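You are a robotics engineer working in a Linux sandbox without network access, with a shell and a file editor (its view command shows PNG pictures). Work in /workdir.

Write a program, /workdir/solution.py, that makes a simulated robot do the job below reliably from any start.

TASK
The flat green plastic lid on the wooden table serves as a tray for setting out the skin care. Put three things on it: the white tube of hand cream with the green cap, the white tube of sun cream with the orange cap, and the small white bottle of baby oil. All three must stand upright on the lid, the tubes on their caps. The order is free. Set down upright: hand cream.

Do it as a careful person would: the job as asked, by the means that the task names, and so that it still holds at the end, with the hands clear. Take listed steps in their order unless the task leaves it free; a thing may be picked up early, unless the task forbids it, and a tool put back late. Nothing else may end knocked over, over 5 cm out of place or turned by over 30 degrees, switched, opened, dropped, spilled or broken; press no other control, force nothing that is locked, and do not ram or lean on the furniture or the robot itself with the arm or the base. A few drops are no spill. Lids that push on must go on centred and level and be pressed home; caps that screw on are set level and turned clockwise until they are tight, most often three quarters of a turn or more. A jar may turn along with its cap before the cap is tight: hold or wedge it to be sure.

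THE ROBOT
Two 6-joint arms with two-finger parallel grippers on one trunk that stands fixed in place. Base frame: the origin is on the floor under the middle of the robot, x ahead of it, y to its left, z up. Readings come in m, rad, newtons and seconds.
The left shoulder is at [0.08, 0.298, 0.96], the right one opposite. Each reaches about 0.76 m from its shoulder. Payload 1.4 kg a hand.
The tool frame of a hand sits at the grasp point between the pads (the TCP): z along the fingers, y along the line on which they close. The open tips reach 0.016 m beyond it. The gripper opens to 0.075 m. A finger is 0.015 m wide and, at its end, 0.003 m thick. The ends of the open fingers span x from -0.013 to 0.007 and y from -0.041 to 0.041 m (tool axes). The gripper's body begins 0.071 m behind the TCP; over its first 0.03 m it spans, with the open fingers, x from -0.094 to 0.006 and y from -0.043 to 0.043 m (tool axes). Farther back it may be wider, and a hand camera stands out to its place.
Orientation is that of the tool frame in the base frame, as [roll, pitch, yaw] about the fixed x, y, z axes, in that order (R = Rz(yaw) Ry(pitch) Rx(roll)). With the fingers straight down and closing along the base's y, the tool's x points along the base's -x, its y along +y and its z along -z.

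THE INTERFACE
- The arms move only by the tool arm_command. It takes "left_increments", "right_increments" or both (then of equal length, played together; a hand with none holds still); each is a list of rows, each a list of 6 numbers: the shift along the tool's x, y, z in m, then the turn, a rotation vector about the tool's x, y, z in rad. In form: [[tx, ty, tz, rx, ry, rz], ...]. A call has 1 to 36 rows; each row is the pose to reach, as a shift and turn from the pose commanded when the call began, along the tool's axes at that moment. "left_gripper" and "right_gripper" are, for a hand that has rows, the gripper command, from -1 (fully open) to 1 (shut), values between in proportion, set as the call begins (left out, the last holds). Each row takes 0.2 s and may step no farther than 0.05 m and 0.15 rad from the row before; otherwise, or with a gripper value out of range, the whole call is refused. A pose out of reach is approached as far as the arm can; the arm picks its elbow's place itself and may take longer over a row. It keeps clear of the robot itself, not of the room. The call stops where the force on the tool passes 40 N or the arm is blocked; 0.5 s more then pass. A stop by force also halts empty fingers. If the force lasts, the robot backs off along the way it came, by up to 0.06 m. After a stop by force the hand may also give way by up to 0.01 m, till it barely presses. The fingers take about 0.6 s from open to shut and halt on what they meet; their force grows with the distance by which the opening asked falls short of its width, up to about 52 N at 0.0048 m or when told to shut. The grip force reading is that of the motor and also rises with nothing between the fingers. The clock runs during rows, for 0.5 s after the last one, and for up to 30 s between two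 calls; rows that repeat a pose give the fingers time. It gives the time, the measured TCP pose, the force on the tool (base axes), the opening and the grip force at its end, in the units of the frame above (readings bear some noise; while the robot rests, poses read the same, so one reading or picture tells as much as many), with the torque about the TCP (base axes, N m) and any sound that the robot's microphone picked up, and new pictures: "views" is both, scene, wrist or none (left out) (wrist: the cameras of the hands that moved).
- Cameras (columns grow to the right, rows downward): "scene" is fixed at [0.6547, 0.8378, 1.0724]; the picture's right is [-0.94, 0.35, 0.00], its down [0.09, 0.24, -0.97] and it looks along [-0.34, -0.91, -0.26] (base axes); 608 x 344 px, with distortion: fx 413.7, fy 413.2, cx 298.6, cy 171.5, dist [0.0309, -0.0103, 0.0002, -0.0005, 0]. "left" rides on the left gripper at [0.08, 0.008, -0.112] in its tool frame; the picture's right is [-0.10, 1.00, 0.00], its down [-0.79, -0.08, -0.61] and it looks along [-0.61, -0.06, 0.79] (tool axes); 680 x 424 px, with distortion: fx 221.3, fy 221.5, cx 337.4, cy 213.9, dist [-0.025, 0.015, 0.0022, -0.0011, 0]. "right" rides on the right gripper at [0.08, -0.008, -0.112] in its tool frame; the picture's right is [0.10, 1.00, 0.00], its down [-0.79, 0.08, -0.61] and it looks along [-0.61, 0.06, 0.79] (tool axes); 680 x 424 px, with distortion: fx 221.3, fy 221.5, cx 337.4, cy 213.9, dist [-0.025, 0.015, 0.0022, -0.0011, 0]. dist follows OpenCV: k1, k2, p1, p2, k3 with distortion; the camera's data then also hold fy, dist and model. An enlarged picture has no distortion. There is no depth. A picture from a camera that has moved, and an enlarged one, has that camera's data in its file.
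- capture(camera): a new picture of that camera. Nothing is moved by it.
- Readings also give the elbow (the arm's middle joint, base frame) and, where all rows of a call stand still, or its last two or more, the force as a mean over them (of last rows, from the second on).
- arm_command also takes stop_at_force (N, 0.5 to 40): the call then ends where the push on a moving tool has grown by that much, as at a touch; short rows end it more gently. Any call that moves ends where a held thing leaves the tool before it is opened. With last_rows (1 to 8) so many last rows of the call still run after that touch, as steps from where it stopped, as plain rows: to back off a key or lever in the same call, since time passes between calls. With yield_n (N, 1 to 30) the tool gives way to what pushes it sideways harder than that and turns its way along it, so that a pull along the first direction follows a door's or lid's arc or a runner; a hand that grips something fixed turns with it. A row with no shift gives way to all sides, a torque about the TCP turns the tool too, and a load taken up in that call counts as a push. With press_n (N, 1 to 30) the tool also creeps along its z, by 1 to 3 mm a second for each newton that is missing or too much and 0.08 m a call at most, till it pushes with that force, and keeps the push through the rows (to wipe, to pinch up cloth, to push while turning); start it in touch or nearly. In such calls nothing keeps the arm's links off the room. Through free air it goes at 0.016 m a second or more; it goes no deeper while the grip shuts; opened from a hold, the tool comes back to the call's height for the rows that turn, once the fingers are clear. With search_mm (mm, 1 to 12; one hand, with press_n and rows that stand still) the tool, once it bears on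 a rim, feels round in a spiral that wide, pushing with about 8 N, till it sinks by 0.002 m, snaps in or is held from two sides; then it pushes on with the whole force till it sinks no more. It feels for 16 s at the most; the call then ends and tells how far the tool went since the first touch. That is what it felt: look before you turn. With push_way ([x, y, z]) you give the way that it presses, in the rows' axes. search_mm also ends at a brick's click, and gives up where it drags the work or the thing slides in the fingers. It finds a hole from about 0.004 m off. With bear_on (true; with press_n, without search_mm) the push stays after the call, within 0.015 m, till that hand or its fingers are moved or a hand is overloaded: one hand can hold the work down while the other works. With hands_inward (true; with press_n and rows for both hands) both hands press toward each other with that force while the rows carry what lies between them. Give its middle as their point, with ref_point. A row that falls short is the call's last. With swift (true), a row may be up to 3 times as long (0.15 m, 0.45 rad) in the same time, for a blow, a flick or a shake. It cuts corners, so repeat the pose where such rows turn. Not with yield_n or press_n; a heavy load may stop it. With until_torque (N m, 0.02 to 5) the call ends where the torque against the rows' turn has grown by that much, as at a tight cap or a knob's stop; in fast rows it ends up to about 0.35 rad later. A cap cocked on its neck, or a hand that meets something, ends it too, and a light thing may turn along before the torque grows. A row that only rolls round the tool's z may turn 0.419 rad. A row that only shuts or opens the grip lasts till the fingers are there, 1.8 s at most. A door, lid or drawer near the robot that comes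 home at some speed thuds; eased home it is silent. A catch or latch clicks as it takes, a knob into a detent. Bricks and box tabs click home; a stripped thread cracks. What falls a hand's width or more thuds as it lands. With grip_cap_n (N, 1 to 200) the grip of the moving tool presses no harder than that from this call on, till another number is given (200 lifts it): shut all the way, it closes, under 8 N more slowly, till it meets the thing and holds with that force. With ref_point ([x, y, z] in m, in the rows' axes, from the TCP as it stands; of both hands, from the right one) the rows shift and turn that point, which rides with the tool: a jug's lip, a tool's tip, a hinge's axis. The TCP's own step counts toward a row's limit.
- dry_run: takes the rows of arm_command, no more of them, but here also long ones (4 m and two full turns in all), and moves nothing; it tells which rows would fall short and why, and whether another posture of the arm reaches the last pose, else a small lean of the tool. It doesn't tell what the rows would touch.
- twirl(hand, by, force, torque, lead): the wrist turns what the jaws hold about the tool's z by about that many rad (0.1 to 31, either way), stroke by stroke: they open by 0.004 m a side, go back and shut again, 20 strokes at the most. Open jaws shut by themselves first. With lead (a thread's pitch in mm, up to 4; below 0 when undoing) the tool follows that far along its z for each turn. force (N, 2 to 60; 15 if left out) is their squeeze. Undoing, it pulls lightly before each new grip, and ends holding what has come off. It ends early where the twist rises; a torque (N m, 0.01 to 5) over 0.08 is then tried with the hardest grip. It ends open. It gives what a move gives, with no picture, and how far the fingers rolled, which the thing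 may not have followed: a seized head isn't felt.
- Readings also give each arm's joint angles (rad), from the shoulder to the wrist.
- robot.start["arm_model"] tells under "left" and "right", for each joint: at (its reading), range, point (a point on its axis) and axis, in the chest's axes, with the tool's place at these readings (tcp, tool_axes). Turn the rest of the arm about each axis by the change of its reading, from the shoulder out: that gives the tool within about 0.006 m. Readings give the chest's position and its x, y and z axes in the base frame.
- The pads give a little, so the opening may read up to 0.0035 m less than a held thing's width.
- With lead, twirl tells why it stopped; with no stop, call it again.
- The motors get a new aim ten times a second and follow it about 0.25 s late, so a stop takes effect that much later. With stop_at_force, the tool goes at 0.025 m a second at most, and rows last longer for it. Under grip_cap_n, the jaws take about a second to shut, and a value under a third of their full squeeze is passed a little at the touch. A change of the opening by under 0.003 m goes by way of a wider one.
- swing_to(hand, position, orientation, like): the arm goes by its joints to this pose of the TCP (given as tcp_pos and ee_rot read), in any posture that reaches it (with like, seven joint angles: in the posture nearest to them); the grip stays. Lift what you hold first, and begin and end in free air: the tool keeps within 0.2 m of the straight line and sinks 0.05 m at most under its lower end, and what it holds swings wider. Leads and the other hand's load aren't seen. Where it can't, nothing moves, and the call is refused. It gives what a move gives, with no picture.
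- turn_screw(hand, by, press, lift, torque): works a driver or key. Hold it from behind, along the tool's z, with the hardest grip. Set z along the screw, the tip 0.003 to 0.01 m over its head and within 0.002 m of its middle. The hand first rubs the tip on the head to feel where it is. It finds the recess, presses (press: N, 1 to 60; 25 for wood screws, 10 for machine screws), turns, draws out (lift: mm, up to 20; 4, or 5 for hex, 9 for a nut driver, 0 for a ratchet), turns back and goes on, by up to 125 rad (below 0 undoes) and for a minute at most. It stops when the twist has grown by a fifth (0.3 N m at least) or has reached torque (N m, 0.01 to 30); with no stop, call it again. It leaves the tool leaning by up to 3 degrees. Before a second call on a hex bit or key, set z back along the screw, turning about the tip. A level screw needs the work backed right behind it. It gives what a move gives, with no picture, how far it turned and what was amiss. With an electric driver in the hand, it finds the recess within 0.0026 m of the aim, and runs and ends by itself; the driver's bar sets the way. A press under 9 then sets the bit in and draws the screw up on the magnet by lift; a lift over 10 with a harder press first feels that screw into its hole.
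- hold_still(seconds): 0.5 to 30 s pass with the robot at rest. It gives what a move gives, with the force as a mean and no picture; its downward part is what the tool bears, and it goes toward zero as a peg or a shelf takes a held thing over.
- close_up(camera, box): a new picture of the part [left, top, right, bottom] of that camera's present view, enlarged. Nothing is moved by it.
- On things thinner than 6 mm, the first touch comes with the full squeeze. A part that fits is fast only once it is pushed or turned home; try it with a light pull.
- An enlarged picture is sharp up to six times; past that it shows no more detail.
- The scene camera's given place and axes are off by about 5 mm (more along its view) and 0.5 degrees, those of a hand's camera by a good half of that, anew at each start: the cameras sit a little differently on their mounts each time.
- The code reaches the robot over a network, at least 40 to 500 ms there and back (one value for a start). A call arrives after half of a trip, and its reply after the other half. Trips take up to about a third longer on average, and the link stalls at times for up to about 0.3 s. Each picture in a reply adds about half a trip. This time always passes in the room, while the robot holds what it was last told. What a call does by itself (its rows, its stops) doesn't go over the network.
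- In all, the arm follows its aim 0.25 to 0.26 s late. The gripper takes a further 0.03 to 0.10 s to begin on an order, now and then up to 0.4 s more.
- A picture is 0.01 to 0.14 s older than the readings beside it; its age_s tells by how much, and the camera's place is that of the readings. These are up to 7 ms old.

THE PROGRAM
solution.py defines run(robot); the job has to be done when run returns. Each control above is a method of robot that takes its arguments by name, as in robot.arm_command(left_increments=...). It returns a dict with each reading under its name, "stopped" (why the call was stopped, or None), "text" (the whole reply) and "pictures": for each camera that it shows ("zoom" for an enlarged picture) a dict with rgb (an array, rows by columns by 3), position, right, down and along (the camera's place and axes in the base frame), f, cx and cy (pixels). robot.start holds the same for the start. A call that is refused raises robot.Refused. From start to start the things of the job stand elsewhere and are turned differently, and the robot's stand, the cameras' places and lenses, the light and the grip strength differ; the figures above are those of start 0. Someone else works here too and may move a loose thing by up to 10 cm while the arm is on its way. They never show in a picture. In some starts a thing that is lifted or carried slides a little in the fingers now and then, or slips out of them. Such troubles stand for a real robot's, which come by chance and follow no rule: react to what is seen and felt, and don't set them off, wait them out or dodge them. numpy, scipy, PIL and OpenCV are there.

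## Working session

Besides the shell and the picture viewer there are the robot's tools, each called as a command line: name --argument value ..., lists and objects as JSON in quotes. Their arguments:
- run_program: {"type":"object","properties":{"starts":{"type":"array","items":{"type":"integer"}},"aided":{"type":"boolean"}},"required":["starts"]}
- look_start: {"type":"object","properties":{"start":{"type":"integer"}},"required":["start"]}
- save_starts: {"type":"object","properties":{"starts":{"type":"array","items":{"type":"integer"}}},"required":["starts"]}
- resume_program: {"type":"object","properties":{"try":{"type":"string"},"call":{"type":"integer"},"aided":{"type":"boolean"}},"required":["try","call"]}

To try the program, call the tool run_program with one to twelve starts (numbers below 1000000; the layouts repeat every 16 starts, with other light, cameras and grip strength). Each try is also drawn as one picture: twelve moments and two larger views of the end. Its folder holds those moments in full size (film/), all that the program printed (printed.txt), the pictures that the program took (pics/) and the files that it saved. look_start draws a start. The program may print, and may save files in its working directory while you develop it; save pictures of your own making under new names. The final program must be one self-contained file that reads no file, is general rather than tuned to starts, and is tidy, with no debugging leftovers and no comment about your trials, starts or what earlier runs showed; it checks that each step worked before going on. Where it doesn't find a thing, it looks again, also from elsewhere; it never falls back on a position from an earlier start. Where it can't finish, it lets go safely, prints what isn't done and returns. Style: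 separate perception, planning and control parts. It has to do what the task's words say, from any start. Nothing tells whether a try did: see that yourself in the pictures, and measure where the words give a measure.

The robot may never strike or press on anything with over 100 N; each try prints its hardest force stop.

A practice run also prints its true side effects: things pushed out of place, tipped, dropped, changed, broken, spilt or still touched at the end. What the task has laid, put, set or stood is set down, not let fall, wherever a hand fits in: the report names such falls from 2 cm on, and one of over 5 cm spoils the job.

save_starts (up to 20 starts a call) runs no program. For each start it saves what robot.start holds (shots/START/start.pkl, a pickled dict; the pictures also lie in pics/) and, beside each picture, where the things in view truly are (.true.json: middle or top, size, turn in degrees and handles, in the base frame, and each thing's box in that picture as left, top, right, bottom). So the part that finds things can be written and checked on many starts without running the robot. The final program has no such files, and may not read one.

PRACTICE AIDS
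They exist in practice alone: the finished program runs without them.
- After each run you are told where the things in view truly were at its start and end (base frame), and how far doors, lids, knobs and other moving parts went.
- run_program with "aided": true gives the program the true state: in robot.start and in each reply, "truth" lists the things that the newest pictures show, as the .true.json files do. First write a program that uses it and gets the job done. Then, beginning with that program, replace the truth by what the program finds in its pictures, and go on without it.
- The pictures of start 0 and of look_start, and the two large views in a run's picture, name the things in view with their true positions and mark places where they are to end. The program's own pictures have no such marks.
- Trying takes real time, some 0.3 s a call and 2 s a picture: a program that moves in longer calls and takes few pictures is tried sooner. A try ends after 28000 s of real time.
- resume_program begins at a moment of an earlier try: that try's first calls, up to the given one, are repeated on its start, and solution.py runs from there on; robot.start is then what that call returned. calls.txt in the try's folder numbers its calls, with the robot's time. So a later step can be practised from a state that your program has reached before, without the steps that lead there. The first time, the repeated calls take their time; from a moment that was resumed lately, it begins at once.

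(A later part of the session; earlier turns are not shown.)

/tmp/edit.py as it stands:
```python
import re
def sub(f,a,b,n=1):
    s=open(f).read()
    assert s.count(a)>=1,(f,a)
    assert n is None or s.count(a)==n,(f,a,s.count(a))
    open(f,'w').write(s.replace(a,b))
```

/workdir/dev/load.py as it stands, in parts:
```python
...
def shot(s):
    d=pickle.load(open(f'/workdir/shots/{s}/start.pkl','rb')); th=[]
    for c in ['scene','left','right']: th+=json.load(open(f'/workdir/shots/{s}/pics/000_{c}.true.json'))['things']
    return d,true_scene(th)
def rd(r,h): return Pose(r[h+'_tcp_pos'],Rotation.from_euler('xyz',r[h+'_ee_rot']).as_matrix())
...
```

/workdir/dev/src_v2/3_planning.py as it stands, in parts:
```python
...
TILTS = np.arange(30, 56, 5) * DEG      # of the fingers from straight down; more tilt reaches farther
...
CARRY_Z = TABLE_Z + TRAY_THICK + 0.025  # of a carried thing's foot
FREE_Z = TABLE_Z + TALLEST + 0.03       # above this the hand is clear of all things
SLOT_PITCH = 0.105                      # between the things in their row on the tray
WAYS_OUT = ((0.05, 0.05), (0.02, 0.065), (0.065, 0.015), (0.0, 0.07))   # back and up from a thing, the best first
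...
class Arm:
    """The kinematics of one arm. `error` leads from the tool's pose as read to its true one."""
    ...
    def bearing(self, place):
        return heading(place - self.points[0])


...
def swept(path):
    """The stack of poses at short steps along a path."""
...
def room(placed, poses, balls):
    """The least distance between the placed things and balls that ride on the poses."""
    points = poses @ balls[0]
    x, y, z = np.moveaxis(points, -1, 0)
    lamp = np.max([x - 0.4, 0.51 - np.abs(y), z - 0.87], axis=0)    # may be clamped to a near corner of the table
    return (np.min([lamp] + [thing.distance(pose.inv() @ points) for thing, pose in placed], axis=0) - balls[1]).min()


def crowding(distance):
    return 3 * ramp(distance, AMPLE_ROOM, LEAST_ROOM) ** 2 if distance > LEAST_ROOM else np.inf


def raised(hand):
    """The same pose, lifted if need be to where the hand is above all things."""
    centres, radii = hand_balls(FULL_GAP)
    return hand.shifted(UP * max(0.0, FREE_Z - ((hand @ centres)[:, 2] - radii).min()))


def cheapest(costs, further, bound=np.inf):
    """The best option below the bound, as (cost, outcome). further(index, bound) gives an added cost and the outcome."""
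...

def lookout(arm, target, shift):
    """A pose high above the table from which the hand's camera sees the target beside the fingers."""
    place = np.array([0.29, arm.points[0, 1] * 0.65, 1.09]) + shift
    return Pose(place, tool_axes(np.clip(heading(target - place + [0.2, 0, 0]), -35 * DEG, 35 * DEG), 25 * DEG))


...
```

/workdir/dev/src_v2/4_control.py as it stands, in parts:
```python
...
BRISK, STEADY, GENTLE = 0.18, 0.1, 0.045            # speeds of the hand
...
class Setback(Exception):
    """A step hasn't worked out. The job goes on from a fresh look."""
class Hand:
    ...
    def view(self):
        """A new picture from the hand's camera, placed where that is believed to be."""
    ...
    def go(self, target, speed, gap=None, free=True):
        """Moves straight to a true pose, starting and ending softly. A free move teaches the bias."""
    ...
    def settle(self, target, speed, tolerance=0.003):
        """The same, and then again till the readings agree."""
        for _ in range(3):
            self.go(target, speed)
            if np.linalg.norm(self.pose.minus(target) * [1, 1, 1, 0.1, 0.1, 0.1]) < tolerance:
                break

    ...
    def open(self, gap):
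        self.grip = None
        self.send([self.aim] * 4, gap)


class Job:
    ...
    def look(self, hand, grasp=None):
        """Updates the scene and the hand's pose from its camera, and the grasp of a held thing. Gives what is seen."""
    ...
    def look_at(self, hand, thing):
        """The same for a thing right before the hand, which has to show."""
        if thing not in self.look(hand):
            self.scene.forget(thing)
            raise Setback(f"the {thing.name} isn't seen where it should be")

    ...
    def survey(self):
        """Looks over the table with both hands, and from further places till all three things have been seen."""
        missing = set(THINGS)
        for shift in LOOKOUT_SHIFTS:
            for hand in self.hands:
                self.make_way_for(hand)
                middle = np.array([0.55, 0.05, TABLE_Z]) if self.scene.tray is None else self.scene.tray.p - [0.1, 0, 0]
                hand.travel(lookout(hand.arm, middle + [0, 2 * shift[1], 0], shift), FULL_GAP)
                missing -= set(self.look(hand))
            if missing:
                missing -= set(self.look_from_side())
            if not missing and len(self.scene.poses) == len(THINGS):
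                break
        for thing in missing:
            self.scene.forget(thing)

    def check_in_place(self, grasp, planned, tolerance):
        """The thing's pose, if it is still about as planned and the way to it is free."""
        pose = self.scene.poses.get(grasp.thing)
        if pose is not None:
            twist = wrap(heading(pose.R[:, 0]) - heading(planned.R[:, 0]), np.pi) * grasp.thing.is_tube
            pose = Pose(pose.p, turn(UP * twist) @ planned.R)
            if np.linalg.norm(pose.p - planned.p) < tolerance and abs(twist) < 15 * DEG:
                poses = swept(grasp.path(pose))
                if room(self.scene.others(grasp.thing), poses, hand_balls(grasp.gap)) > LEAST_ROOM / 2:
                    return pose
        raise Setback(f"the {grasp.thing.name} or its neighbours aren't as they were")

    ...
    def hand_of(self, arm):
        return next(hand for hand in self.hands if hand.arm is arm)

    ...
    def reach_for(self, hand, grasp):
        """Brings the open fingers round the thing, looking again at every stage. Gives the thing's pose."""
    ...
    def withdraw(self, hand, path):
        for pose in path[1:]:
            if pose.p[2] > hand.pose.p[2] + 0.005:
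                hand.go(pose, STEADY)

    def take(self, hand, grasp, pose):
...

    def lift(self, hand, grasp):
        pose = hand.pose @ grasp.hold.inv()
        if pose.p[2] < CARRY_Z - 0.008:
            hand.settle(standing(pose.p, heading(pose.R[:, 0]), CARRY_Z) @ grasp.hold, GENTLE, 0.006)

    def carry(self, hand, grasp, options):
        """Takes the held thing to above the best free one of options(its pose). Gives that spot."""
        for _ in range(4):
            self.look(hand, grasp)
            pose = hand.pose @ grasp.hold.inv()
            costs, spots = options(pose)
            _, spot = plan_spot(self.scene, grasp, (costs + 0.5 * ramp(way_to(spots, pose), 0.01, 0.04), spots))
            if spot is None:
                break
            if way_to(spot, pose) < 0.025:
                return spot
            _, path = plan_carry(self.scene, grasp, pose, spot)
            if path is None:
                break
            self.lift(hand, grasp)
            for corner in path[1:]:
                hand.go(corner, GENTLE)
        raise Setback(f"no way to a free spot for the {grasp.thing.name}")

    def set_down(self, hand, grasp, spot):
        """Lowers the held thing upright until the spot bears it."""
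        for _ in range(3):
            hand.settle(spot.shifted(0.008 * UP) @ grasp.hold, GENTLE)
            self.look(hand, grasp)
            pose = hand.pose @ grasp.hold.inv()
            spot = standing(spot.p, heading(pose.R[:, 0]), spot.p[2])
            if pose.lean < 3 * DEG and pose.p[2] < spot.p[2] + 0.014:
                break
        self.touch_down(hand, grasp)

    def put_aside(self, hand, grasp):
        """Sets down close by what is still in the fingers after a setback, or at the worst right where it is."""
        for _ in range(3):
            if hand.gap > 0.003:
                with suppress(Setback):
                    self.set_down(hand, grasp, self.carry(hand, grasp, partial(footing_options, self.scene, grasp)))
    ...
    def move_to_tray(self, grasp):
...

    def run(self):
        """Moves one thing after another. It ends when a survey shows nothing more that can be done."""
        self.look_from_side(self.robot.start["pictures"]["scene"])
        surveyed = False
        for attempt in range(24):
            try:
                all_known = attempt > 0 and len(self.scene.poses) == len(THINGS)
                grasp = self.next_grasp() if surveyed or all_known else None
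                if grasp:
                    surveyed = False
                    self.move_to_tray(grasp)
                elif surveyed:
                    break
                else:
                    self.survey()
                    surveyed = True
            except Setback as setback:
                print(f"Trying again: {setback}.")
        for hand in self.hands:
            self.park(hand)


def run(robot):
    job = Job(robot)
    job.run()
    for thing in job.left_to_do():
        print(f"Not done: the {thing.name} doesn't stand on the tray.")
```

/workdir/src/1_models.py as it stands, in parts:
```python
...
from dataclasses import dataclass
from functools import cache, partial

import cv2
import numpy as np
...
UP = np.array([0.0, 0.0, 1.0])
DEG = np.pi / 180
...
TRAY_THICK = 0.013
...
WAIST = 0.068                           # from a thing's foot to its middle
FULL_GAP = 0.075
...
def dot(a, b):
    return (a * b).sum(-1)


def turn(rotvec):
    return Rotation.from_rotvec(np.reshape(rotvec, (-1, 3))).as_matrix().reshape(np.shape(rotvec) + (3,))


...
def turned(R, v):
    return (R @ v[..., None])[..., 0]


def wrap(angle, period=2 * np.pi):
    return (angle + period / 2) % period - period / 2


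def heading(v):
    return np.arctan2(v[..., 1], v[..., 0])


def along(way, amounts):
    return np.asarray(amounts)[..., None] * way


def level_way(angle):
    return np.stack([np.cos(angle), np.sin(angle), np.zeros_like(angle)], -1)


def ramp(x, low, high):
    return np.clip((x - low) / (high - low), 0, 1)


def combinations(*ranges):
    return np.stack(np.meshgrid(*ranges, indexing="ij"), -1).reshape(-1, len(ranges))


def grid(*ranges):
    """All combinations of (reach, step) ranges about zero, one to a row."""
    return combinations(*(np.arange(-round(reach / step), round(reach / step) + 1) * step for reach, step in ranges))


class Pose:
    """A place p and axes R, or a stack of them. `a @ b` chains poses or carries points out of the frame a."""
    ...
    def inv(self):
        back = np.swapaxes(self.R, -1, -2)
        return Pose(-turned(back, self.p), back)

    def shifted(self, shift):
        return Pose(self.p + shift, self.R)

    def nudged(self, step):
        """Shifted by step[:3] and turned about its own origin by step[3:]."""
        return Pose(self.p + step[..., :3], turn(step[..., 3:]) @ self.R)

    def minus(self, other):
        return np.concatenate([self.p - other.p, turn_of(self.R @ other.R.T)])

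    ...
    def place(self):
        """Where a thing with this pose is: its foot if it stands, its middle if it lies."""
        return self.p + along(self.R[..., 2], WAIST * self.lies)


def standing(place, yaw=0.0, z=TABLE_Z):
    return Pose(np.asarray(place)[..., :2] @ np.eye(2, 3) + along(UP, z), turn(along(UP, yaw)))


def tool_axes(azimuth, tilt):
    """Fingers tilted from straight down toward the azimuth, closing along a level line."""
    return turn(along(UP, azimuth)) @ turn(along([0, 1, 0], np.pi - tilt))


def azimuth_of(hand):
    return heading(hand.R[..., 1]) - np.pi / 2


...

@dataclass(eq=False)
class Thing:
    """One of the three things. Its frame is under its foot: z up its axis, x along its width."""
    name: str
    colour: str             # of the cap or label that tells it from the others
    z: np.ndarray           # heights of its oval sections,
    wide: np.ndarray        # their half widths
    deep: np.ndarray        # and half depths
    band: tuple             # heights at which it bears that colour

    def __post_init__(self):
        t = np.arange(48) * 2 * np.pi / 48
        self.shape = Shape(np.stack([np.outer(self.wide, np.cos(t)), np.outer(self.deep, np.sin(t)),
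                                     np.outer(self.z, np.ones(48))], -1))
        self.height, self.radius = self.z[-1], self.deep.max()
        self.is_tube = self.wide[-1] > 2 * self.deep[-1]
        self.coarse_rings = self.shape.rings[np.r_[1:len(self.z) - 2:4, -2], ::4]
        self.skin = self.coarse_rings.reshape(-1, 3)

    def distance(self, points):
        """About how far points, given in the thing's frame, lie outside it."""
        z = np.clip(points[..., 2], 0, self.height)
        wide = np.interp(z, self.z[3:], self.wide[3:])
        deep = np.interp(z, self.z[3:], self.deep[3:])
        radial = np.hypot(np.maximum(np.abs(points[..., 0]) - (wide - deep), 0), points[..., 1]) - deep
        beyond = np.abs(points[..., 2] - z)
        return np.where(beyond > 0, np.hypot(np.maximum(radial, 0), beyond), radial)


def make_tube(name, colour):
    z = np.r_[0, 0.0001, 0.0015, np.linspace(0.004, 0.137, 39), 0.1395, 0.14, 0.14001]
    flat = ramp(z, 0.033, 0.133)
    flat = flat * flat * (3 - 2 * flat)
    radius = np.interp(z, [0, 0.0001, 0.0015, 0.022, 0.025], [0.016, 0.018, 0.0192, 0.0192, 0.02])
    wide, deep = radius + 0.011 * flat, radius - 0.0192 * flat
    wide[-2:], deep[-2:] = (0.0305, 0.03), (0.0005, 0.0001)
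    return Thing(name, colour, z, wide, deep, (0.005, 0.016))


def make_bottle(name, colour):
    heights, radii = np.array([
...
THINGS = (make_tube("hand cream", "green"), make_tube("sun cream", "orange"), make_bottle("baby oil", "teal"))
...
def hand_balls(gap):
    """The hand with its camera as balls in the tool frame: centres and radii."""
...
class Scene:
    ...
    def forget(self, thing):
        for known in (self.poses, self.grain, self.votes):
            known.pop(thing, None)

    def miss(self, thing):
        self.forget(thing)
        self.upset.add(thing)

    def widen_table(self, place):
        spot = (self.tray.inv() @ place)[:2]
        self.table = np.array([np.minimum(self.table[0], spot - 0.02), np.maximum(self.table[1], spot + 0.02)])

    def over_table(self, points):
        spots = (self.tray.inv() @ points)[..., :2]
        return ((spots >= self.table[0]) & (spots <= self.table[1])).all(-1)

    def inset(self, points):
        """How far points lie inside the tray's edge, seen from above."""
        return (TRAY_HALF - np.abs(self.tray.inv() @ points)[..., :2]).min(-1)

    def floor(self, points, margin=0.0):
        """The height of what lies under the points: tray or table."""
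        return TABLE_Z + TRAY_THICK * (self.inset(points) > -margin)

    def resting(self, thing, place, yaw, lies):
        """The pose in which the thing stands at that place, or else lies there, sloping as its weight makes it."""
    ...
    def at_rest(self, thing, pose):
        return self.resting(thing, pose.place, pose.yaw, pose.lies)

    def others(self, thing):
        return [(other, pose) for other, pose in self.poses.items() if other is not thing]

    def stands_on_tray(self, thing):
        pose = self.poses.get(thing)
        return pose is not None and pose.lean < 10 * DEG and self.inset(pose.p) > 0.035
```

View /workdir/dev/z.png

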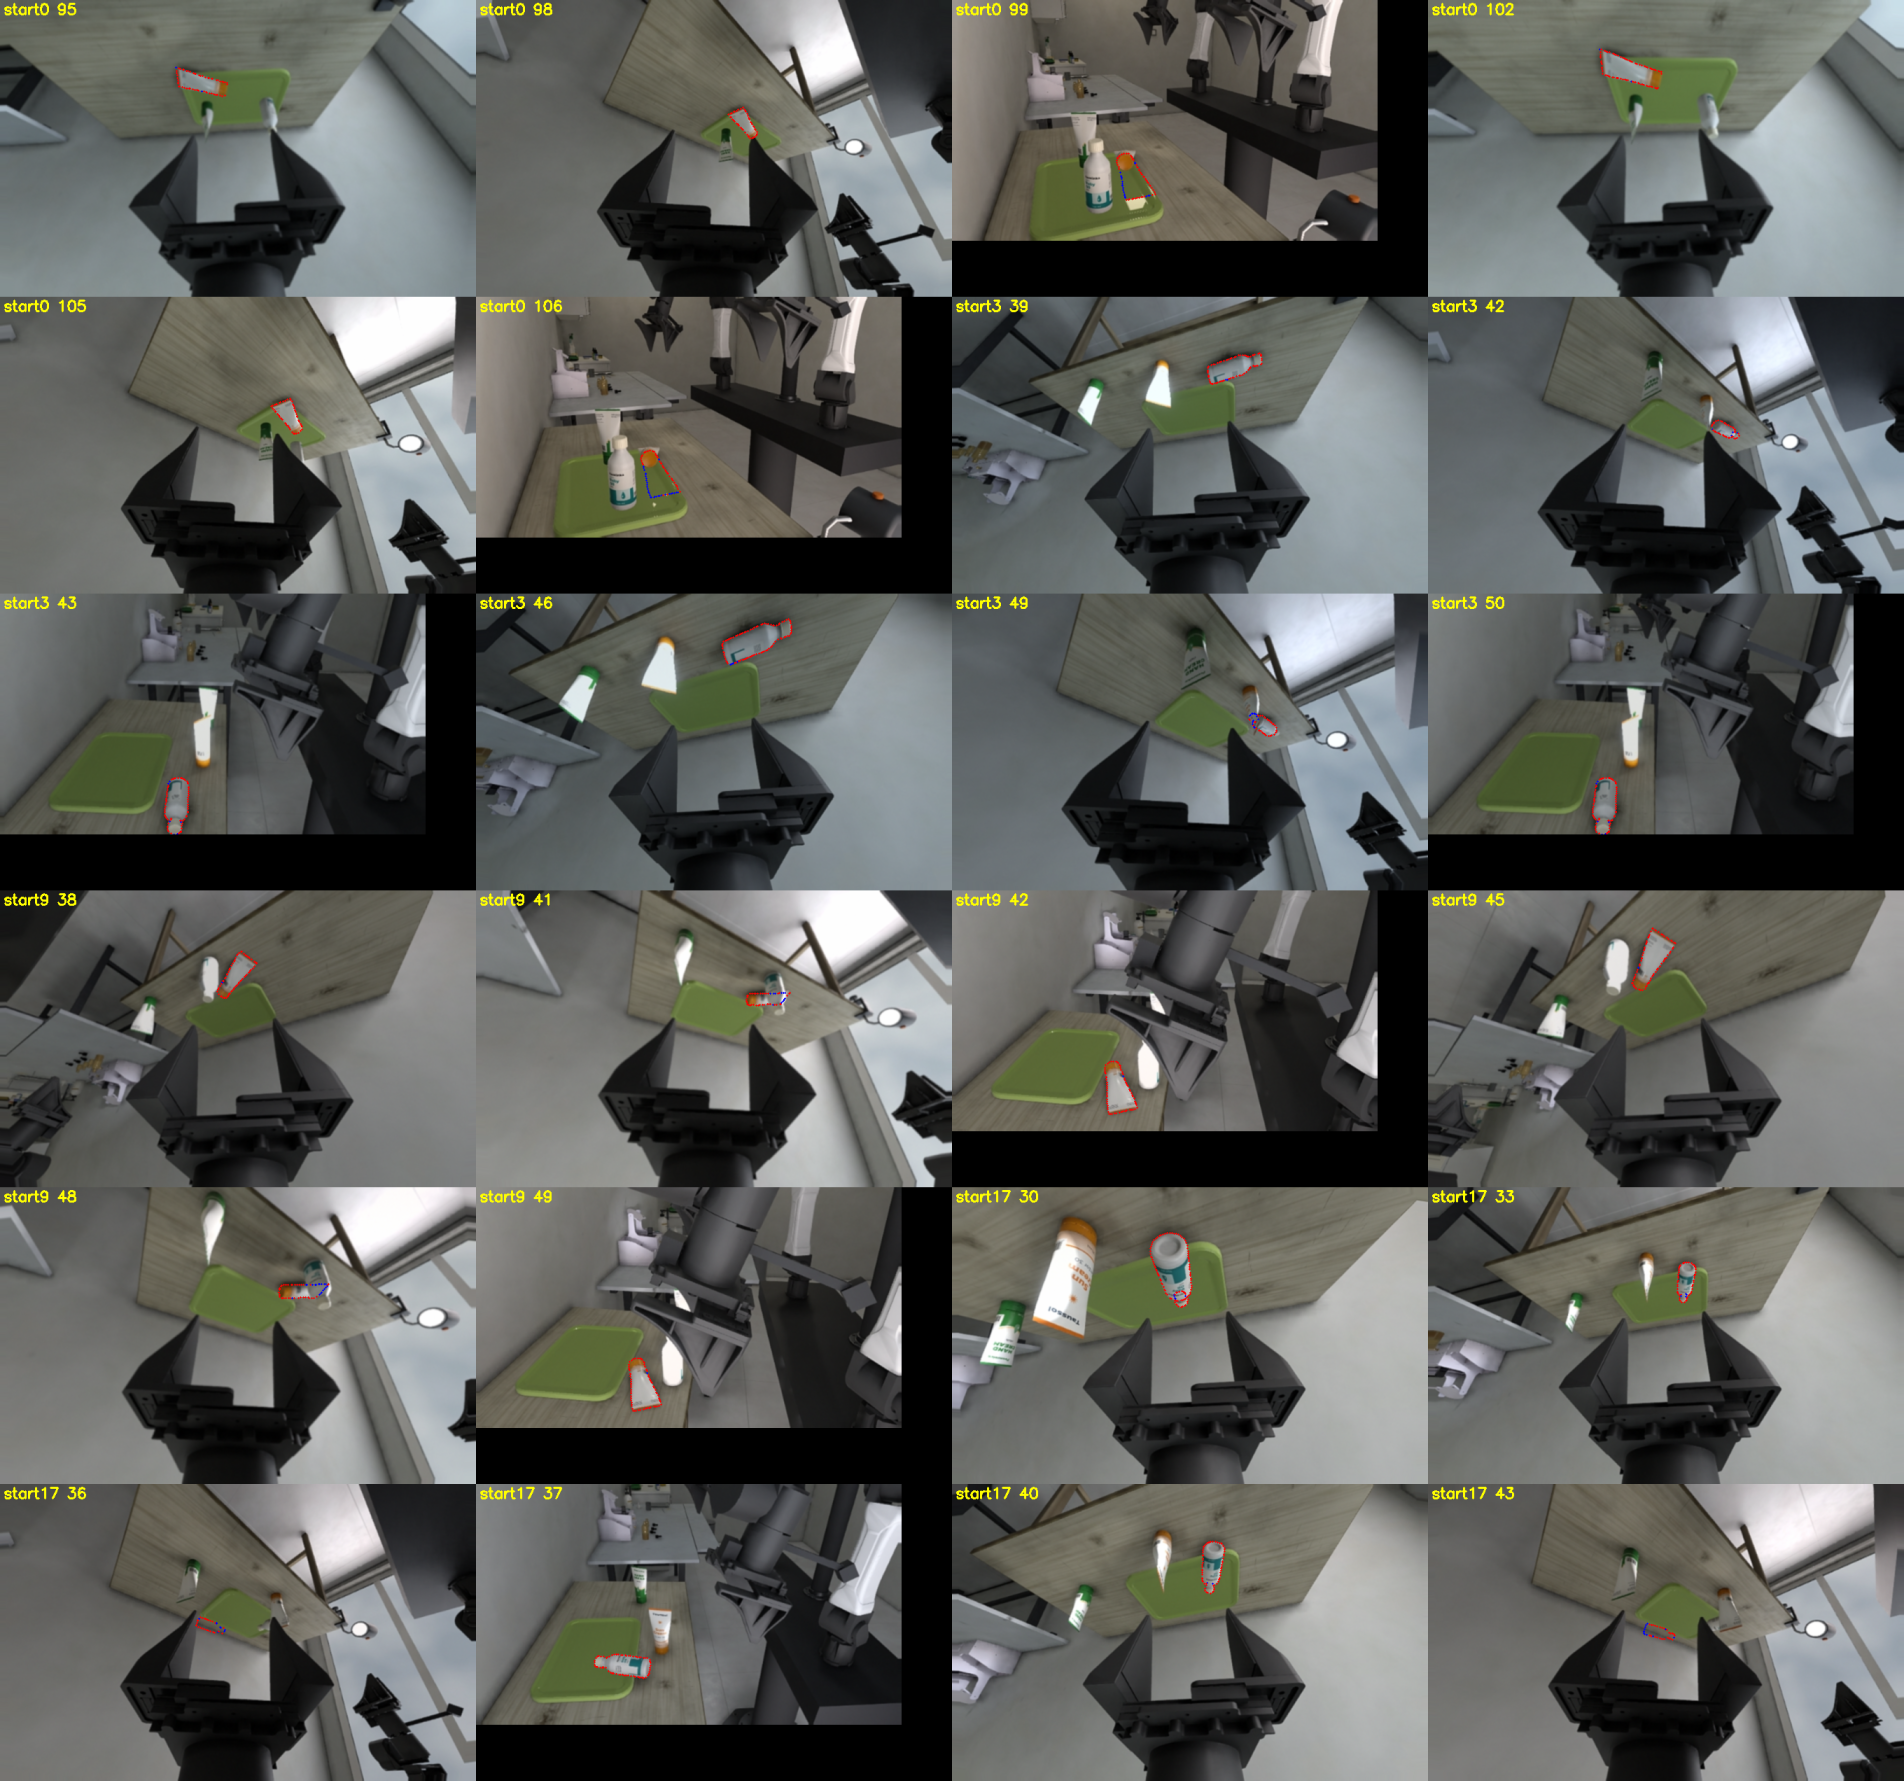

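```bash
cd /workdir && cat > /tmp/e2.py <<'E'
exec(open('/tmp/edit.py').read())
f='src/3_planning.py'
a=open(f).read(); i=a.index("@dataclass\nclass Grasp"); j=a.index("def lookout")
a=a[:i]+'''@dataclass
class Grasp:
    thing: Thing
    arm: Arm
    hold: Pose          # the hand in the thing's frame
    gap: float          # of the open fingers
    goal: Callable      # gives, for a grasp, poses to take the thing to: (costs, poses)
    way_out: tuple = None

    def path(self, pose):
        """For the thing at that pose: the hand at the thing, just clear of it, and above it."""
        return exit_path(pose @ self.hold, self.way_out)


def gripped(pose, hand, thing):
    """The hand in the thing's frame, once the fingers have centred the thing and turned it square."""
    twist = wrap(azimuth_of(hand) - pose.yaw, np.pi / 2) * (thing.is_tube or pose.lies)
    pivot, across = pose @ (UP * (pose.inv() @ hand.p)[2]), hand.R[:, 1]
    return (Pose(pivot + dot(hand.p - pivot, across) * across, turn(UP * twist)) @ pose.shifted(-pivot)).inv() @ hand


def exit_path(hand, way_out):
    """A strongly tilted hand steepens as it rises, so that its camera keeps the thing's foot in view."""
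    tilt = np.arctan2(-hand.R[2, 0], -hand.R[2, 2])
    back, up = way_out[0] * level_way(azimuth_of(hand) + np.pi), way_out[1] * UP
    steeper = hand.R @ turn([0, np.clip(tilt - 35 * DEG, 0, 15 * DEG), 0])
    return [hand, hand.shifted(back + up), raised(Pose(hand.p + 1.3 * back + up, steeper))]


def plan_exit(scene, grasp, pose, bound=np.inf, coming=False):
    """The best way for the open hand to leave the thing at that pose, or to come to it: (cost, way out)."""
    def further(index, _):
        poses, balls = swept(exit_path(pose @ grasp.hold, WAYS_OUT[index])), hand_balls(grasp.gap)
        cost = crowding(room(scene.others(grasp.thing), poses, balls))
        if cost < np.inf:
            brushing = crowding(3 * room([(grasp.thing, pose)], poses, balls)) / 3
            cost += (brushing if coming else min(brushing, 3.0)) + grasp.arm.strain(poses).max() / 4
        return cost, WAYS_OUT[index]

    return cheapest(0.2 * np.arange(len(WAYS_OUT)), further, bound)


# ---- where to

def slot_of(scene, thing):
    """Where along the tray the thing belongs: those yet to come share the free slots in their present order."""
    lengthwise = {other: (scene.tray.inv() @ pose.place)[1] for other, pose in scene.poses.items()}
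    slots = [-SLOT_PITCH, 0.0, SLOT_PITCH]
    for other, _ in scene.others(thing):
        if scene.stands_on_tray(other):
            del slots[np.abs(np.array(slots) - lengthwise.pop(other)).argmin()]
    return slots[sorted(lengthwise, key=lengthwise.get).index(thing)]


def tray_goal(scene, thing):
    """The goal of standing on the tray, with costs for untidiness and for the arm's strain."""
    x, y, aside = grid((0.069, 0.023), (SLOT_PITCH, SLOT_PITCH / 5), (40 * DEG, 20 * DEG)).T
    costs = 12 * np.abs(y - slot_of(scene, thing)) + 4 * np.abs(x) + ramp(np.abs(x), 0.05, 0.1) + 0.5 * aside ** 2

    def goal(grasp):
        places = scene.tray @ np.c_[x, y, np.full(len(x), TRAY_THICK)]
        spots = standing(places, grasp.arm.bearing(places) + aside - azimuth_of(grasp.hold), places[:, 2])
        return costs + grasp.arm.strain(spots @ grasp.hold), spots

    return goal


def footing_goal(scene, pose):
    """The goal of standing close to that pose, wholly on the tray or wholly beside it."""
    shifts = grid((0.07, 0.01), (0.07, 0.01), (0, 1))
    places = pose.p + shifts
    spots = standing(places, np.full(len(places), pose.yaw), scene.floor(places))
    firm = (np.abs(scene.inset(places)) > 0.045) & scene.over_table(places)
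    costs = np.where(firm, 80 * np.linalg.norm(shifts, axis=1), np.inf)
    return lambda grasp: (costs + grasp.arm.strain(spots @ grasp.hold), spots)


def righting_goal(scene, thing, arms):
    """The goal of lying where, and turned so that, one of the arms can stand the thing up."""
    x, y, yaw = combinations(np.arange(-0.23, 0, 0.015), np.arange(-0.28, 0.29, 0.04), np.arange(0, 360, 10) * DEG).T
    places = scene.tray @ np.c_[x, y, np.zeros(len(x))]
    level = scene.resting(thing, scene.tray.p, 0.0, True)
    spots = standing(places, yaw, scene.floor(places)) @ level.shifted(-scene.tray.p - TRAY_THICK * UP)
    insets = scene.inset(spots @ thing.skin)
    flat = ((insets.min(1) > 0.02) | (insets.max(1) < -0.015)) & scene.over_table(spots @ along(UP, [0, WAIST, 0.1])).all(1)
    spots = spots[flat & (way_to(spots, scene.poses[thing]) > 0.03)]
    costs = np.full(len(spots.p), np.inf)
    for arm in arms:
        for own, hands, gap in righting_grasps(scene, arm, thing, level):
            grasp = Grasp(thing, arm, level.inv() @ hands[0], gap, None, WAYS_OUT[1])
            strain = own + np.maximum(arm.strain(spots @ grasp.hold), arm.strain(aloft(thing, spots, False) @ grasp.hold))
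            for k in np.flatnonzero(strain < np.minimum(costs, 2.0)):
                poses = swept(grasp.path(spots[k])[::-1] + righting_path(grasp, spots[k]))
                costs[k] = min(costs[k], own[0] + 2 * arm.strain(poses).max()
                               + crowding(room(scene.others(thing), poses, hand_balls(gap))))
    return lambda grasp: (costs + grasp.arm.strain(spots @ grasp.hold), spots)


def way_to(spots, pose):
    """A measure of how far the thing has to be moved and turned."""
    shift = np.linalg.norm((spots.place - pose.place)[..., :2], axis=-1)
    return shift + 0.05 * np.abs(wrap(spots.yaw - pose.yaw)) + 0.1 * (spots.lies != pose.lies)


def plan_spot(scene, grasp, options, bound=np.inf):
    """The best of these poses for the thing: (cost, pose)."""
    costs, spots = options

    def further(index, bound):
        cost = crowding(room(scene.others(grasp.thing), spots[index], (grasp.thing.skin, 0.012)))
        return cost + (plan_exit(scene, grasp, spots[index], bound - cost)[0] if cost < bound else 0), spots[index]

    return cheapest(costs, further, bound)


# ---- which way

def loaded_balls(grasp):
    centres, radii = hand_balls(grasp.gap - 0.025)
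    skin = grasp.hold.inv() @ grasp.thing.skin
    return np.concatenate([centres, skin]), np.r_[radii, np.zeros(len(skin))]


def aloft(thing, pose, lies):
    """The pose in which the thing is carried over its place: as it lies, or else upright."""
    if lies:
        return pose.shifted(along(UP, CARRY_Z - (pose @ thing.skin)[..., 2].min(-1)))
    return standing(pose.place, pose.yaw, CARRY_Z)


def righting_path(grasp, pose):
    """The hand's path that lifts a lying thing and turns it upright."""
    upright = aloft(grasp.thing, pose, False) @ grasp.hold
    return [aloft(grasp.thing, pose, True) @ grasp.hold, Pose(upright.p, pose.R @ grasp.hold.R), upright]


def plan_carry(scene, grasp, pose, spot, bound=np.inf):
    """The hand's path that takes the thing from its pose to above the spot, round or else over the others."""
    first, last = (aloft(grasp.thing, end, spot.lies) @ grasp.hold for end in (pose, spot))
    start = [first] if pose.lies == spot.lies else righting_path(grasp, pose)
    lift, step = UP * (FREE_Z - CARRY_Z), last.minus(first)
    paths = [start + [last], start + [first.shifted(lift), last.shifted(lift), last]]
    costs = [0.0, 4.0]
    for share, way, aside in combinations([0, 0.5, 1], np.arange(8) * np.pi / 4, [0.06, 0.12]):
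        corner = first.nudged(share * step).shifted(aside * level_way(way))
        detour = np.linalg.norm([first.p, last.p] - corner.p, axis=1).sum() - np.linalg.norm(step[:3])
        paths.append(start + [corner, last])
        costs.append(0.1 + 3 * detour + 4.0 * (not scene.over_table(corner.p)))
    balls = loaded_balls(grasp)

    def further(index, _):
        poses = swept(paths[index])
        cost = grasp.arm.strain(poses).max() / 4
        return cost + (crowding(room(scene.others(grasp.thing), poses, balls)) / 2 if cost < np.inf else 0), paths[index]

    return cheapest(costs, further, bound)


# ---- by which grasp. These come in families that suit the same spots: (costs, hand poses, gap of the open fingers).

def upright_grasps(_, arm, thing, pose):
    """A standing tube is best taken by its flat faces, onto which the fingers turn it; else by its edges."""
    radial = arm.bearing(pose.p)
    if thing.is_tube:
        styles = [(0.0, pose.yaw, np.arange(-35, 36, 7), 0.093, 0.068),
                  (1.2, pose.yaw + np.pi / 2, np.arange(-8, 9, 8), 0.08, FULL_GAP)]
    else:
        styles = [(0.0, radial, np.arange(-72, 73, 12), 0.08, FULL_GAP)]
    for base, square, skews, height, gap in styles:
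        aside = wrap(square + skews * DEG - radial, np.pi)
        for tilt in TILTS:
            hands = Pose(pose.p + height * UP - 0.004 * level_way(radial + aside), tool_axes(radial + aside, tilt))
            costs = base + 0.3 * aside ** 2 + 0.5 * thing.is_tube * (skews / 25) ** 2
            yield costs + 0.8 * abs(tilt - 35 * DEG) + ramp(tilt, 40 * DEG, 55 * DEG), hands, gap


def lying_grasps(scene, _, thing, pose, heights=(0.045, WAIST), slants=range(55, 146, 10), flips=(0, 180), skews=(-20, 0, 20)):
    """A lying thing is taken from above, with the fingers at a slant to its axis and their tips just off the ground."""
    angles = (np.array(degrees) * DEG for degrees in (slants, (-15, 0, 15), flips, skews))
    height, slant, roll, flip, skew = combinations(heights, *angles).T
    hands = pose @ Pose(along(UP, height), tool_axes(roll - np.pi / 2, slant) @ turn(along(UP, flip)))
    hands = Pose(hands.p, turn(along(UP, skew)) @ hands.R)
    centres, radii = hand_balls(FULL_GAP)
    points = hands @ centres
    lift = np.maximum((scene.floor(points, 0.003) + 0.003 + radii - points[..., 2]).max(1), 0)
    costs = 60 * lift + 6 * roll ** 2 + 5 * skew ** 2 + 10 * (WAIST - height)
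    for k in np.flatnonzero(lift < 0.0125):
        yield costs[[k]], hands[[k]].shifted(lift[k] * UP), FULL_GAP


def righting_grasps(scene, arm, thing, pose):
    """Those of them with which the thing can also be stood."""
    return lying_grasps(scene, arm, thing, pose, heights=[WAIST], slants=(53, 59, 65), flips=[0], skews=[0])


def likeness(hands, hand):
    """1 for the poses that are nearly the given one, falling to 0 for those that differ."""
    apart = np.linalg.norm(hands.p - hand.p, axis=-1) + 0.1 * np.linalg.norm(hands.R - hand.R, axis=(-1, -2))
    return ramp(apart, 0.05, 0.02)


def plan_grasp(scene, goals, families, arms, failures):
    """The grasp of those families that most easily takes one of the things to its goal, or None.

    `arms` gives each arm's present pose; `failures` are arms with poses in which they have tried in vain.
    """
    costs, options = [], []
    for thing, goal in goals.items():
        pose = scene.poses[thing]
        for arm, now in arms.items():
            for own, hands, gap in families(scene, arm, thing, pose):
                own = own + arm.strain(hands) + np.minimum(3 * np.linalg.norm((hands.p - now.p)[:, :2], axis=1), 0.6)
                own = own + sum(1.5 * likeness(hands, failed) for other, failed in failures if other is arm)
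                if own.min() < np.inf:
                    model = Grasp(thing, arm, gripped(pose, hands[own.argmin()], thing), gap, goal)
                    spots = goal(model)
                    for k in np.flatnonzero(own < np.inf):
                        costs.append(own[k] + spots[0].min(initial=np.inf))
                        options.append((Grasp(thing, arm, pose.inv() @ hands[k], gap, goal), model, spots))
    best_spots = {}

    def further(index, bound):
        grasp, model, spots = options[index]
        pose = scene.poses[grasp.thing]
        cost, grasp.way_out = plan_exit(scene, grasp, pose, bound, coming=True)
        if cost < bound:
            if id(model) not in best_spots:
                best_spots[id(model)] = plan_spot(scene, model, spots, spots[0].min() + bound)
            spot_cost, spot = best_spots[id(model)]
            cost += spot_cost - spots[0].min()
        if cost < bound:
            cost += plan_carry(scene, model, pose @ grasp.hold @ model.hold.inv(), spot, bound - cost)[0]
        return cost, grasp

    return cheapest(costs, further)[1]


def plan_move(scene, arms, failures):
    """The grasp for the next move, or None. What has fallen over is stood up first, or laid so that it can be."""
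    things = [thing for thing in scene.poses if not scene.stands_on_tray(thing)]
    fallen = [thing for thing in things if scene.poses[thing].lies]
    upright = [thing for thing in things if thing not in fallen]
    for some, goal, families in ((fallen, tray_goal, righting_grasps),
                                 (fallen, partial(righting_goal, arms=arms), lying_grasps),
                                 (upright, tray_goal, upright_grasps)):
        grasp = plan_grasp(scene, {thing: goal(scene, thing) for thing in some}, families, arms, failures)
        if grasp:
            return grasp
    return None


'''+a[j:]
open(f,'w').write(a)
sub('src/1_models.py',"from functools import cache, partial\n","from functools import cache, partial\nfrom typing import Callable\n")

f='src/4_control.py'
sub(f,"""            self.scene.forget(thing)
            raise Setback(f"the {thing.name} isn't seen where""","""            self.scene.miss(thing)
            raise Setback(f"the {thing.name} isn't seen where""")
sub(f,"""            if not missing and len(self.scene.poses) == len(THINGS):
                break
        for thing in missing:
            self.scene.forget(thing)
""","""            for thing in missing:
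                self.scene.miss(thing)
            missing = set(THINGS) - set(self.scene.poses)
            if not missing:
                break
""")
sub(f,"""        if pose is not None:
            twist = wrap(heading(pose.R[:, 0]) - heading(planned.R[:, 0]), np.pi) * grasp.thing.is_tube
            pose = Pose(pose.p, turn(UP * twist) @ planned.R)
            if np.linalg.norm(pose.p - planned.p) < tolerance and abs(twist) < 15 * DEG:
""","""        if pose is not None and pose.lies == planned.lies:
            twist = wrap(pose.yaw - planned.yaw) if pose.lies else wrap(pose.yaw - planned.yaw, np.pi) * grasp.thing.is_tube
            pose = self.scene.resting(grasp.thing, pose.place, planned.yaw + twist, pose.lies)
            if np.linalg.norm(pose.place - planned.place) < tolerance and abs(twist) < 15 * DEG:
""")
a=open(f).read(); i=a.index("    def lift(self"); j=a.index("    def run(self")
a=a[:i]+'''    def lift(self, hand, grasp):
        pose = hand.pose @ grasp.hold.inv()
        target = aloft(grasp.thing, pose, pose.lies)
        if pose.place[2] < target.place[2] - 0.008:
            hand.settle(target @ grasp.hold, GENTLE, 0.006)

    def carry(self, hand, grasp, goal=None):
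        """Takes the held thing to above the best free spot of the goal, or else to the nearest firm one. Gives that."""
        for _ in range(4):
            self.look(hand, grasp)
            pose = hand.pose @ grasp.hold.inv()
            costs, spots = (goal or footing_goal(self.scene, pose))(grasp)
            costs = np.where(spots.lies > pose.lies, np.inf, costs + 0.5 * ramp(way_to(spots, pose), 0.01, 0.04))
            _, spot = plan_spot(self.scene, grasp, (costs, spots))
            if spot is None:
                break
            if way_to(spot, pose) < 0.025:
                return spot
            _, path = plan_carry(self.scene, grasp, pose, spot)
            if path is None:
                break
            self.lift(hand, grasp)
            for corner in path[1:]:
                hand.go(corner, GENTLE)
        raise Setback(f"no way to a free spot for the {grasp.thing.name}")

    def set_down(self, hand, grasp, spot):
        """Lowers the held thing, squarely, until the spot bears it."""
        for _ in range(3):
            hand.settle(spot.shifted(0.008 * UP) @ grasp.hold, GENTLE)
            self.look(hand, grasp)
            pose = hand.pose @ grasp.hold.inv()
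            spot = self.scene.resting(grasp.thing, spot.place, pose.yaw, spot.lies)
            if (spot.inv() @ pose).lean < 3 * DEG and pose.place[2] < spot.place[2] + 0.014:
                break
        self.touch_down(hand, grasp)

    def put_aside(self, hand, grasp):
        """Stands close by what is still in the fingers after a setback, or at the worst lowers it right where it is."""
        for _ in range(3):
            if hand.gap > 0.003 and not (hand.pose @ grasp.hold.inv()).lies:
                with suppress(Setback):
                    self.set_down(hand, grasp, self.carry(hand, grasp))
                    return
        if hand.gap > 0.003:
            self.touch_down(hand, grasp)

    def touch_down(self, hand, grasp):
        rest = self.scene.at_rest(grasp.thing, hand.pose @ grasp.hold.inv())
        for depth in np.arange(0.006, 0.03, 0.005):
            target = rest.shifted(-depth * UP) @ grasp.hold
            hand.go(target, GENTLE / 2, free=False)
            if hand.pose.p[2] > target.p[2] + 0.004:
                break

    def let_go(self, hand, grasp):
        """Opens the fingers, backs away, and looks whether the thing has stayed."""
        pose = self.scene.at_rest(grasp.thing, hand.pose @ grasp.hold.inv())
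        grasp.hold = pose.inv() @ hand.pose
        grasp.way_out = plan_exit(self.scene, grasp, pose)[1] or grasp.way_out
        hand.open(grasp.gap)
        self.scene.held, self.scene.poses[grasp.thing] = None, pose
        path = grasp.path(pose)
        hand.go(path[1], GENTLE)
        try:
            self.look_at(hand, grasp.thing)
        finally:
            self.withdraw(hand, path)

    def move(self, grasp):
        hand = self.hand_of(grasp.arm)
        self.failures.append((grasp.arm, self.scene.poses[grasp.thing] @ grasp.hold))
        pose = self.reach_for(hand, grasp)
        try:
            self.take(hand, grasp, pose)
            self.set_down(hand, grasp, self.carry(hand, grasp, grasp.goal))
        except Setback:
            self.put_aside(hand, grasp)
            raise
        finally:
            self.let_go(hand, grasp)
        self.failures.pop()

    # ---- the whole

    def left_to_do(self):
        return [thing for thing in THINGS if not self.scene.stands_on_tray(thing)]

    def next_grasp(self):
        return plan_move(self.scene, {hand.arm: hand.pose for hand in self.hands}, self.failures)

'''+a[j:]
open(f,'w').write(a)
sub(f,"self.move_to_tray(grasp)","self.move(grasp)")
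E
python3 /tmp/e2.py && cat > dev/t3.py <<'E'
exec(open('/workdir/dev/load.py').read())
np.set_printoptions(precision=3)
for s in map(int,sys.argv[1:]):
    d,S=shot(s); arms={Arm(d,h):rd(d,h) for h in ('left','right')}
    for p in S.poses.values(): S.widen_table(p.p)
    line=f'{s:2d}'; t0=time.time()
    for _ in range(3):
        g=plan_move(S,arms,[])
        if g is None: line+=' NONE'; break
        p=S.poses[g.thing]; H=p@g.hold; r=room(S.others(g.thing),swept(g.path(p)),hand_balls(g.gap)); sk=wrap(azimuth_of(g.hold),np.pi)/DEG*g.thing.is_tube
        g.hold=gripped(p,H,g.thing); p=H@g.hold.inv()
        c,spot=plan_spot(S,g,g.goal(g)); cc,path=plan_carry(S,g,p,spot)
        xy=(S.tray.inv()@spot.p)[:2]*1000
        line+=f' | {g.thing.name[:4]} {g.arm.side[0]} t{180-H.lean/DEG:.0f} az{wrap(azimuth_of(H))/DEG:4.0f} sk{sk:4.0f} r{r*1000:3.0f} {xy[0]:3.0f},{xy[1]:4.0f} c{c:.1f} n{len(path)}'
        S.poses[g.thing]=spot
    print(line,f'{time.time()-t0:.1f}s',flush=True)
E
cat > dev/t4.py <<'E'
# t4.py seed n : offline planner on random lying poses
exec(open('/workdir/dev/load.py').read())
from multiprocessing import Pool
def case(k):
    rng=np.random.default_rng(k); d,S=shot(k%16); arms={Arm(d,h):rd(d,h) for h in ('left','right')}
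    for p in S.poses.values(): S.widen_table(p.p)
    for _ in range(rng.integers(3)):
        g=plan_move(S,arms,[]); S.poses[g.thing]=plan_spot(S,g,g.goal(g))[1]
    g=plan_move(S,arms,[]); th=g.thing; a,b=S.poses[th].p,plan_spot(S,g,g.goal(g))[1].p
    for _ in range(100):
        yaw=rng.uniform(0,6.3); p=S.resting(th,a+(b-a)*rng.choice([0,rng.random(),rng.random(),1])+0.085*level_way(yaw-np.pi/2),yaw,True)
        if (S.tray.inv()@p.place)[0]>-0.26 and room(S.others(th),p,(th.skin,0.0))>0.002: break
    S.poses[th]=p; line=f'{k:3d} {th.name[:4]} at{np.round(p.place[:2],2).tolist()} x\'{(S.tray.inv()@p.place)[0]:.2f} dir{heading(p.R[:,2])/DEG:4.0f} l{p.lean/DEG:.0f}'; t0=time.time(); ok=0; n=0
    for _ in range(6):
        if not S.poses[th].lies: ok=1; break
        g=plan_move(S,arms,[])
        if g is None: line+=' NONE'; break
        p=S.poses[g.thing]; H=p@g.hold; tr=np.isfinite(g.arm.strain(swept([lookout(g.arm,S.tray.p,0),g.path(p)[2]]))).all()
        g.hold=gripped(p,H,g.thing); p=H@g.hold.inv()
        c,spot=plan_spot(S,g,g.goal(g)); cc,path=plan_carry(S,g,p,spot)
        if path is None: line+=' NOPATH'; break
        if g.thing is th:
            n+=1; line+=f' | {"lay" if spot.lies else "UP"} {g.arm.side[0]} h{g.hold.p[2]*1000:.0f} t{np.arctan2(-H.R[2,0],-H.R[2,2])/DEG:.0f} az{wrap(azimuth_of(H))/DEG:.0f} b{np.arcsin(H.R[2,1])/DEG:.0f} c{c:.1f}/{cc:.1f}'+('' if tr else ' TRAVEL')
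        else: line+=' | other'
        S.poses[g.thing]=spot
    return ok,n,line+f' {time.time()-t0:.0f}s'
if __name__=='__main__':
    with Pool(2) as p: R=p.map(case,range(int(sys.argv[1]),int(sys.argv[2])),1)
    for r in R:
        if len(sys.argv)<4 or not r[0] or 'TRAVEL' in r[2]: print(r[2])
    print('ok',sum(r[0] for r in R),len(R),'direct',sum(r[0] and r[1]==1 for r in R))
E
export OMP_NUM_THREADS=1 OPENBLAS_NUM_THREADS=1; timeout 200 python3 dev/t3.py 0 1 2 3 4 5 6 7 8 9 10 11 12 13 14 15; timeout 350 python3 dev/t4.py 0 24
```

```text
 0 | baby l t35 az  35 sk   0 r 76   0, 105 c0.0 n2 | hand l t35 az -13 sk   0 r 53   0,-105 c0.0 n2 | sun  l t35 az-109 sk  14 r129   0,   0 c0.0 n2 0.8s
 1 | baby l t35 az   6 sk  -0 r 73   0, 105 c0.0 n2 | sun  l t35 az -13 sk   0 r146 -23,   0 c0.1 n2 | hand r t45 az -18 sk   7 r245 -46,-105 c0.3 n2 0.6s
 2 | baby l t40 az  -1 sk   0 r 40 -23, 105 c0.1 n2 | sun  l t40 az -62 sk   7 r144 -46,   0 c0.2 n2 | hand l t55 az -46 sk  35 r119 -23,-105 c0.3 n2 0.5s
 3 | baby l t35 az   0 sk   0 r125   0, 105 c0.0 n2 | sun  l t40 az  43 sk  -7 r107 -23,   0 c0.1 n2 | hand l t40 az -22 sk  -7 r248 -46,-105 c0.3 n2 0.8s
 4 | baby l t35 az -50 sk   0 r 33   0, 105 c0.0 n2 | hand r t40 az  27 sk   0 r 32   0,-105 c0.0 n2 | sun  l t35 az -98 sk   7 r117 -23,   0 c0.1 n2 0.6s
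 5 | baby l t40 az -38 sk   0 r125 -46, 105 c0.2 n2 | hand r t40 az -10 sk  14 r 28   0,-105 c0.0 n2 | sun  r t40 az  15 sk   0 r151 -23,   0 c0.1 n2 0.8s
 6 | baby l t35 az  18 sk  -0 r 35   0, 105 c0.0 n2 | sun  l t35 az -97 sk   7 r102   0,   0 c0.0 n2 | hand l t35 az-107 sk   7 r126   0,-105 c0.1 n2 0.6s
 7 | baby l t40 az -49 sk  -0 r 32   0, 105 c0.0 n2 | hand r t40 az -23 sk   7 r 61 -23,-105 c0.1 n2 | sun  l t40 az  26 sk  -7 r136 -46,   0 c0.2 n2 0.6s
 8 | baby l t40 az -26 sk  -0 r 33 -46, 105 c0.2 n3 | sun  l t40 az -83 sk   7 r146 -69,   0 c0.7 n2 | hand r t55 az   2 sk   0 r240 -69,-105 c0.8 n2 0.9s
 9 | hand r t40 az  27 sk   0 r 84   0,-105 c0.1 n2 | baby l t40 az -36 sk  -0 r 42 -23, 105 c0.1 n2 | sun  r t40 az  64 sk   0 r177 -46,   0 c0.2 n2 0.6s
10 | baby l t35 az -31 sk  -0 r 40   0, 105 c0.0 n2 | sun  l t35 az  -5 sk  -7 r151 -46,   0 c0.2 n2 | hand r t35 az -53 sk   7 r179   0,-105 c0.0 n2 0.6s
11 | baby l t40 az -43 sk   0 r 36 -46, 105 c0.2 n2 | sun  l t40 az  -8 sk  -7 r174 -69,   0 c0.9 n2 | hand r t40 az -59 sk   7 r169 -69,-105 c0.9 n2 0.7s
12 | baby l t40 az   0 sk  -0 r140 -23, 105 c0.1 n2 | sun  l t40 az   0 sk  -7 r 90 -46,   0 c0.2 n2 | hand l t45 az -62 sk   0 r166 -69,-105 c0.8 n2 0.7s
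13 | baby l t40 az -27 sk  -0 r 35   0, 105 c0.0 n2 | sun  l t40 az -64 sk   0 r 83 -23,   0 c0.1 n2 | hand r t40 az -31 sk   7 r227 -46,-105 c0.3 n2 0.6s
14 | baby l t40 az -19 sk   0 r 49   0, 105 c0.0 n2 | hand r t40 az  -5 sk   0 r 90 -23,-105 c0.1 n2 | sun  r t40 az  49 sk   0 r140 -69,   0 c0.7 n2 0.8s
15 | baby l t35 az -14 sk  -0 r 90   0, 105 c0.1 n2 | hand r t40 az  75 sk  -7 r 45 -46,-105 c0.4 n2 | sun  l t40 az  30 sk  -7 r102 -23,   0 c0.1 n2 0.7s
  0 sun  at[0.45, 0.12] x'-0.15 dir   7 l93 | lay l h68 t32 az7 b0 c1.3/0.0 | UP l h67 t-36 az-80 b0 c0.1/0.1 6s
  1 sun  at[0.59, 0.05] x'-0.06 dir-107 l101 | lay r h66 t46 az50 b-15 c2.3/0.0 | UP l h67 t-36 az-100 b0 c0.1/0.2 3s
  2 hand at[0.75, 0.1] x'0.05 dir  18 l101 NONE 1s
  3 hand at[0.51, -0.14] x'-0.14 dir  -5 l101 | lay r h45 t44 az-5 b0 c2.4/0.0 | UP l h67 t-36 az70 b0 c0.2/0.3 3s
  4 sun  at[0.49, 0.11] x'-0.11 dir 129 l105 | lay l h45 t10 az-51 b-0 c2.3/0.0 | UP l h67 t-36 az-110 b0 c0.1/0.2 3s
  5 sun  at[0.52, -0.1] x'-0.13 dir-158 l111 | lay r h45 t26 az22 b-0 c2.3/0.0 | UP r h67 t-36 az-70 b0 c0.2/0.2 3s
  6 sun  at[0.56, 0.22] x'-0.04 dir  34 l101 | lay l h68 t44 az34 b0 c1.7/0.1 | UP l h67 t-36 az-80 b0 c0.1/0.1 3s
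  7 sun  at[0.42, -0.05] x'-0.23 dir-126 l101 NONE 3s
  8 hand at[0.54, -0.18] x'-0.17 dir -94 l101 NONE 3s
  9 baby at[0.71, 0.1] x'0.06 dir  14 l90 | lay l h45 t55 az14 b-15 c1.4/0.0 | UP l h68 t-25 az40 b-15 c0.0/0.0 9s
 10 hand at[0.68, -0.11] x'0.08 dir -15 l105 | lay r h43 t39 az-19 b14 c2.4/0.0 | UP r h66 t-42 az-70 b0 c0.0/0.2 2s
 11 baby at[0.46, 0.14] x'-0.24 dir  90 l90 | lay l h68 t-35 az90 b0 c0.8/0.0 | UP l h68 t-25 az70 b-15 c0.0/0.0 13s
 12 sun  at[0.5, -0.02] x'-0.19 dir-108 l101 | other NONE 5s
 13 hand at[0.54, -0.06] x'-0.11 dir-141 l105 NONE 2s
 14 baby at[0.71, 0.18] x'0.06 dir  40 l90 | other | other | lay l h45 t55 az20 b-15 c0.8/1.7 | UP r h68 t-31 az-70 b15 c1.0/0.2 14s
 15 sun  at[0.42, 0.12] x'-0.23 dir 116 l101 NONE 2s
 16 hand at[0.56, 0.1] x'-0.04 dir  65 l101 | lay l h43 t24 az48 b-15 c3.5/0.3 | UP l h66 t-36 az-70 b0 c0.1/0.1 TRAVEL 7s
 17 hand at[0.68, -0.02] x'0.03 dir -32 l101 NONE 2s
 18 hand at[0.57, 0.01] x'-0.13 dir 169 l101 NONE 1s
 19 sun  at[0.44, 0.01] x'-0.21 dir-116 l101 | lay l h45 t-24 az64 b-0 c2.2/0.0 | UP l h67 t-36 az-90 b0 c0.1/0.2 5s
 20 sun  at[0.44, 0.05] x'-0.17 dir  76 l101 | lay l h45 t6 az-104 b-0 c2.3/0.0 | UP l h67 t-36 az-110 b0 c0.1/0.2 4s
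 21 baby at[0.55, 0.1] x'-0.10 dir 129 l95 | lay l h68 t40 az-51 b-0 c0.9/0.0 | UP r h68 t-25 az130 b-15 c0.0/0.1 9s
 22 hand at[0.49, -0.03] x'-0.11 dir -18 l101 | lay l h67 t24 az-18 b0 c1.5/0.0 | UP l h67 t-36 az-80 b0 c0.1/0.1 4s
 23 baby at[0.43, 0.16] x'-0.22 dir 142 l90 | lay l h68 t25 az-38 b-0 c2.0/0.0 | UP l h68 t-31 az70 b-15 c0.0/0.4 7s
ok 16 24 direct 0
```

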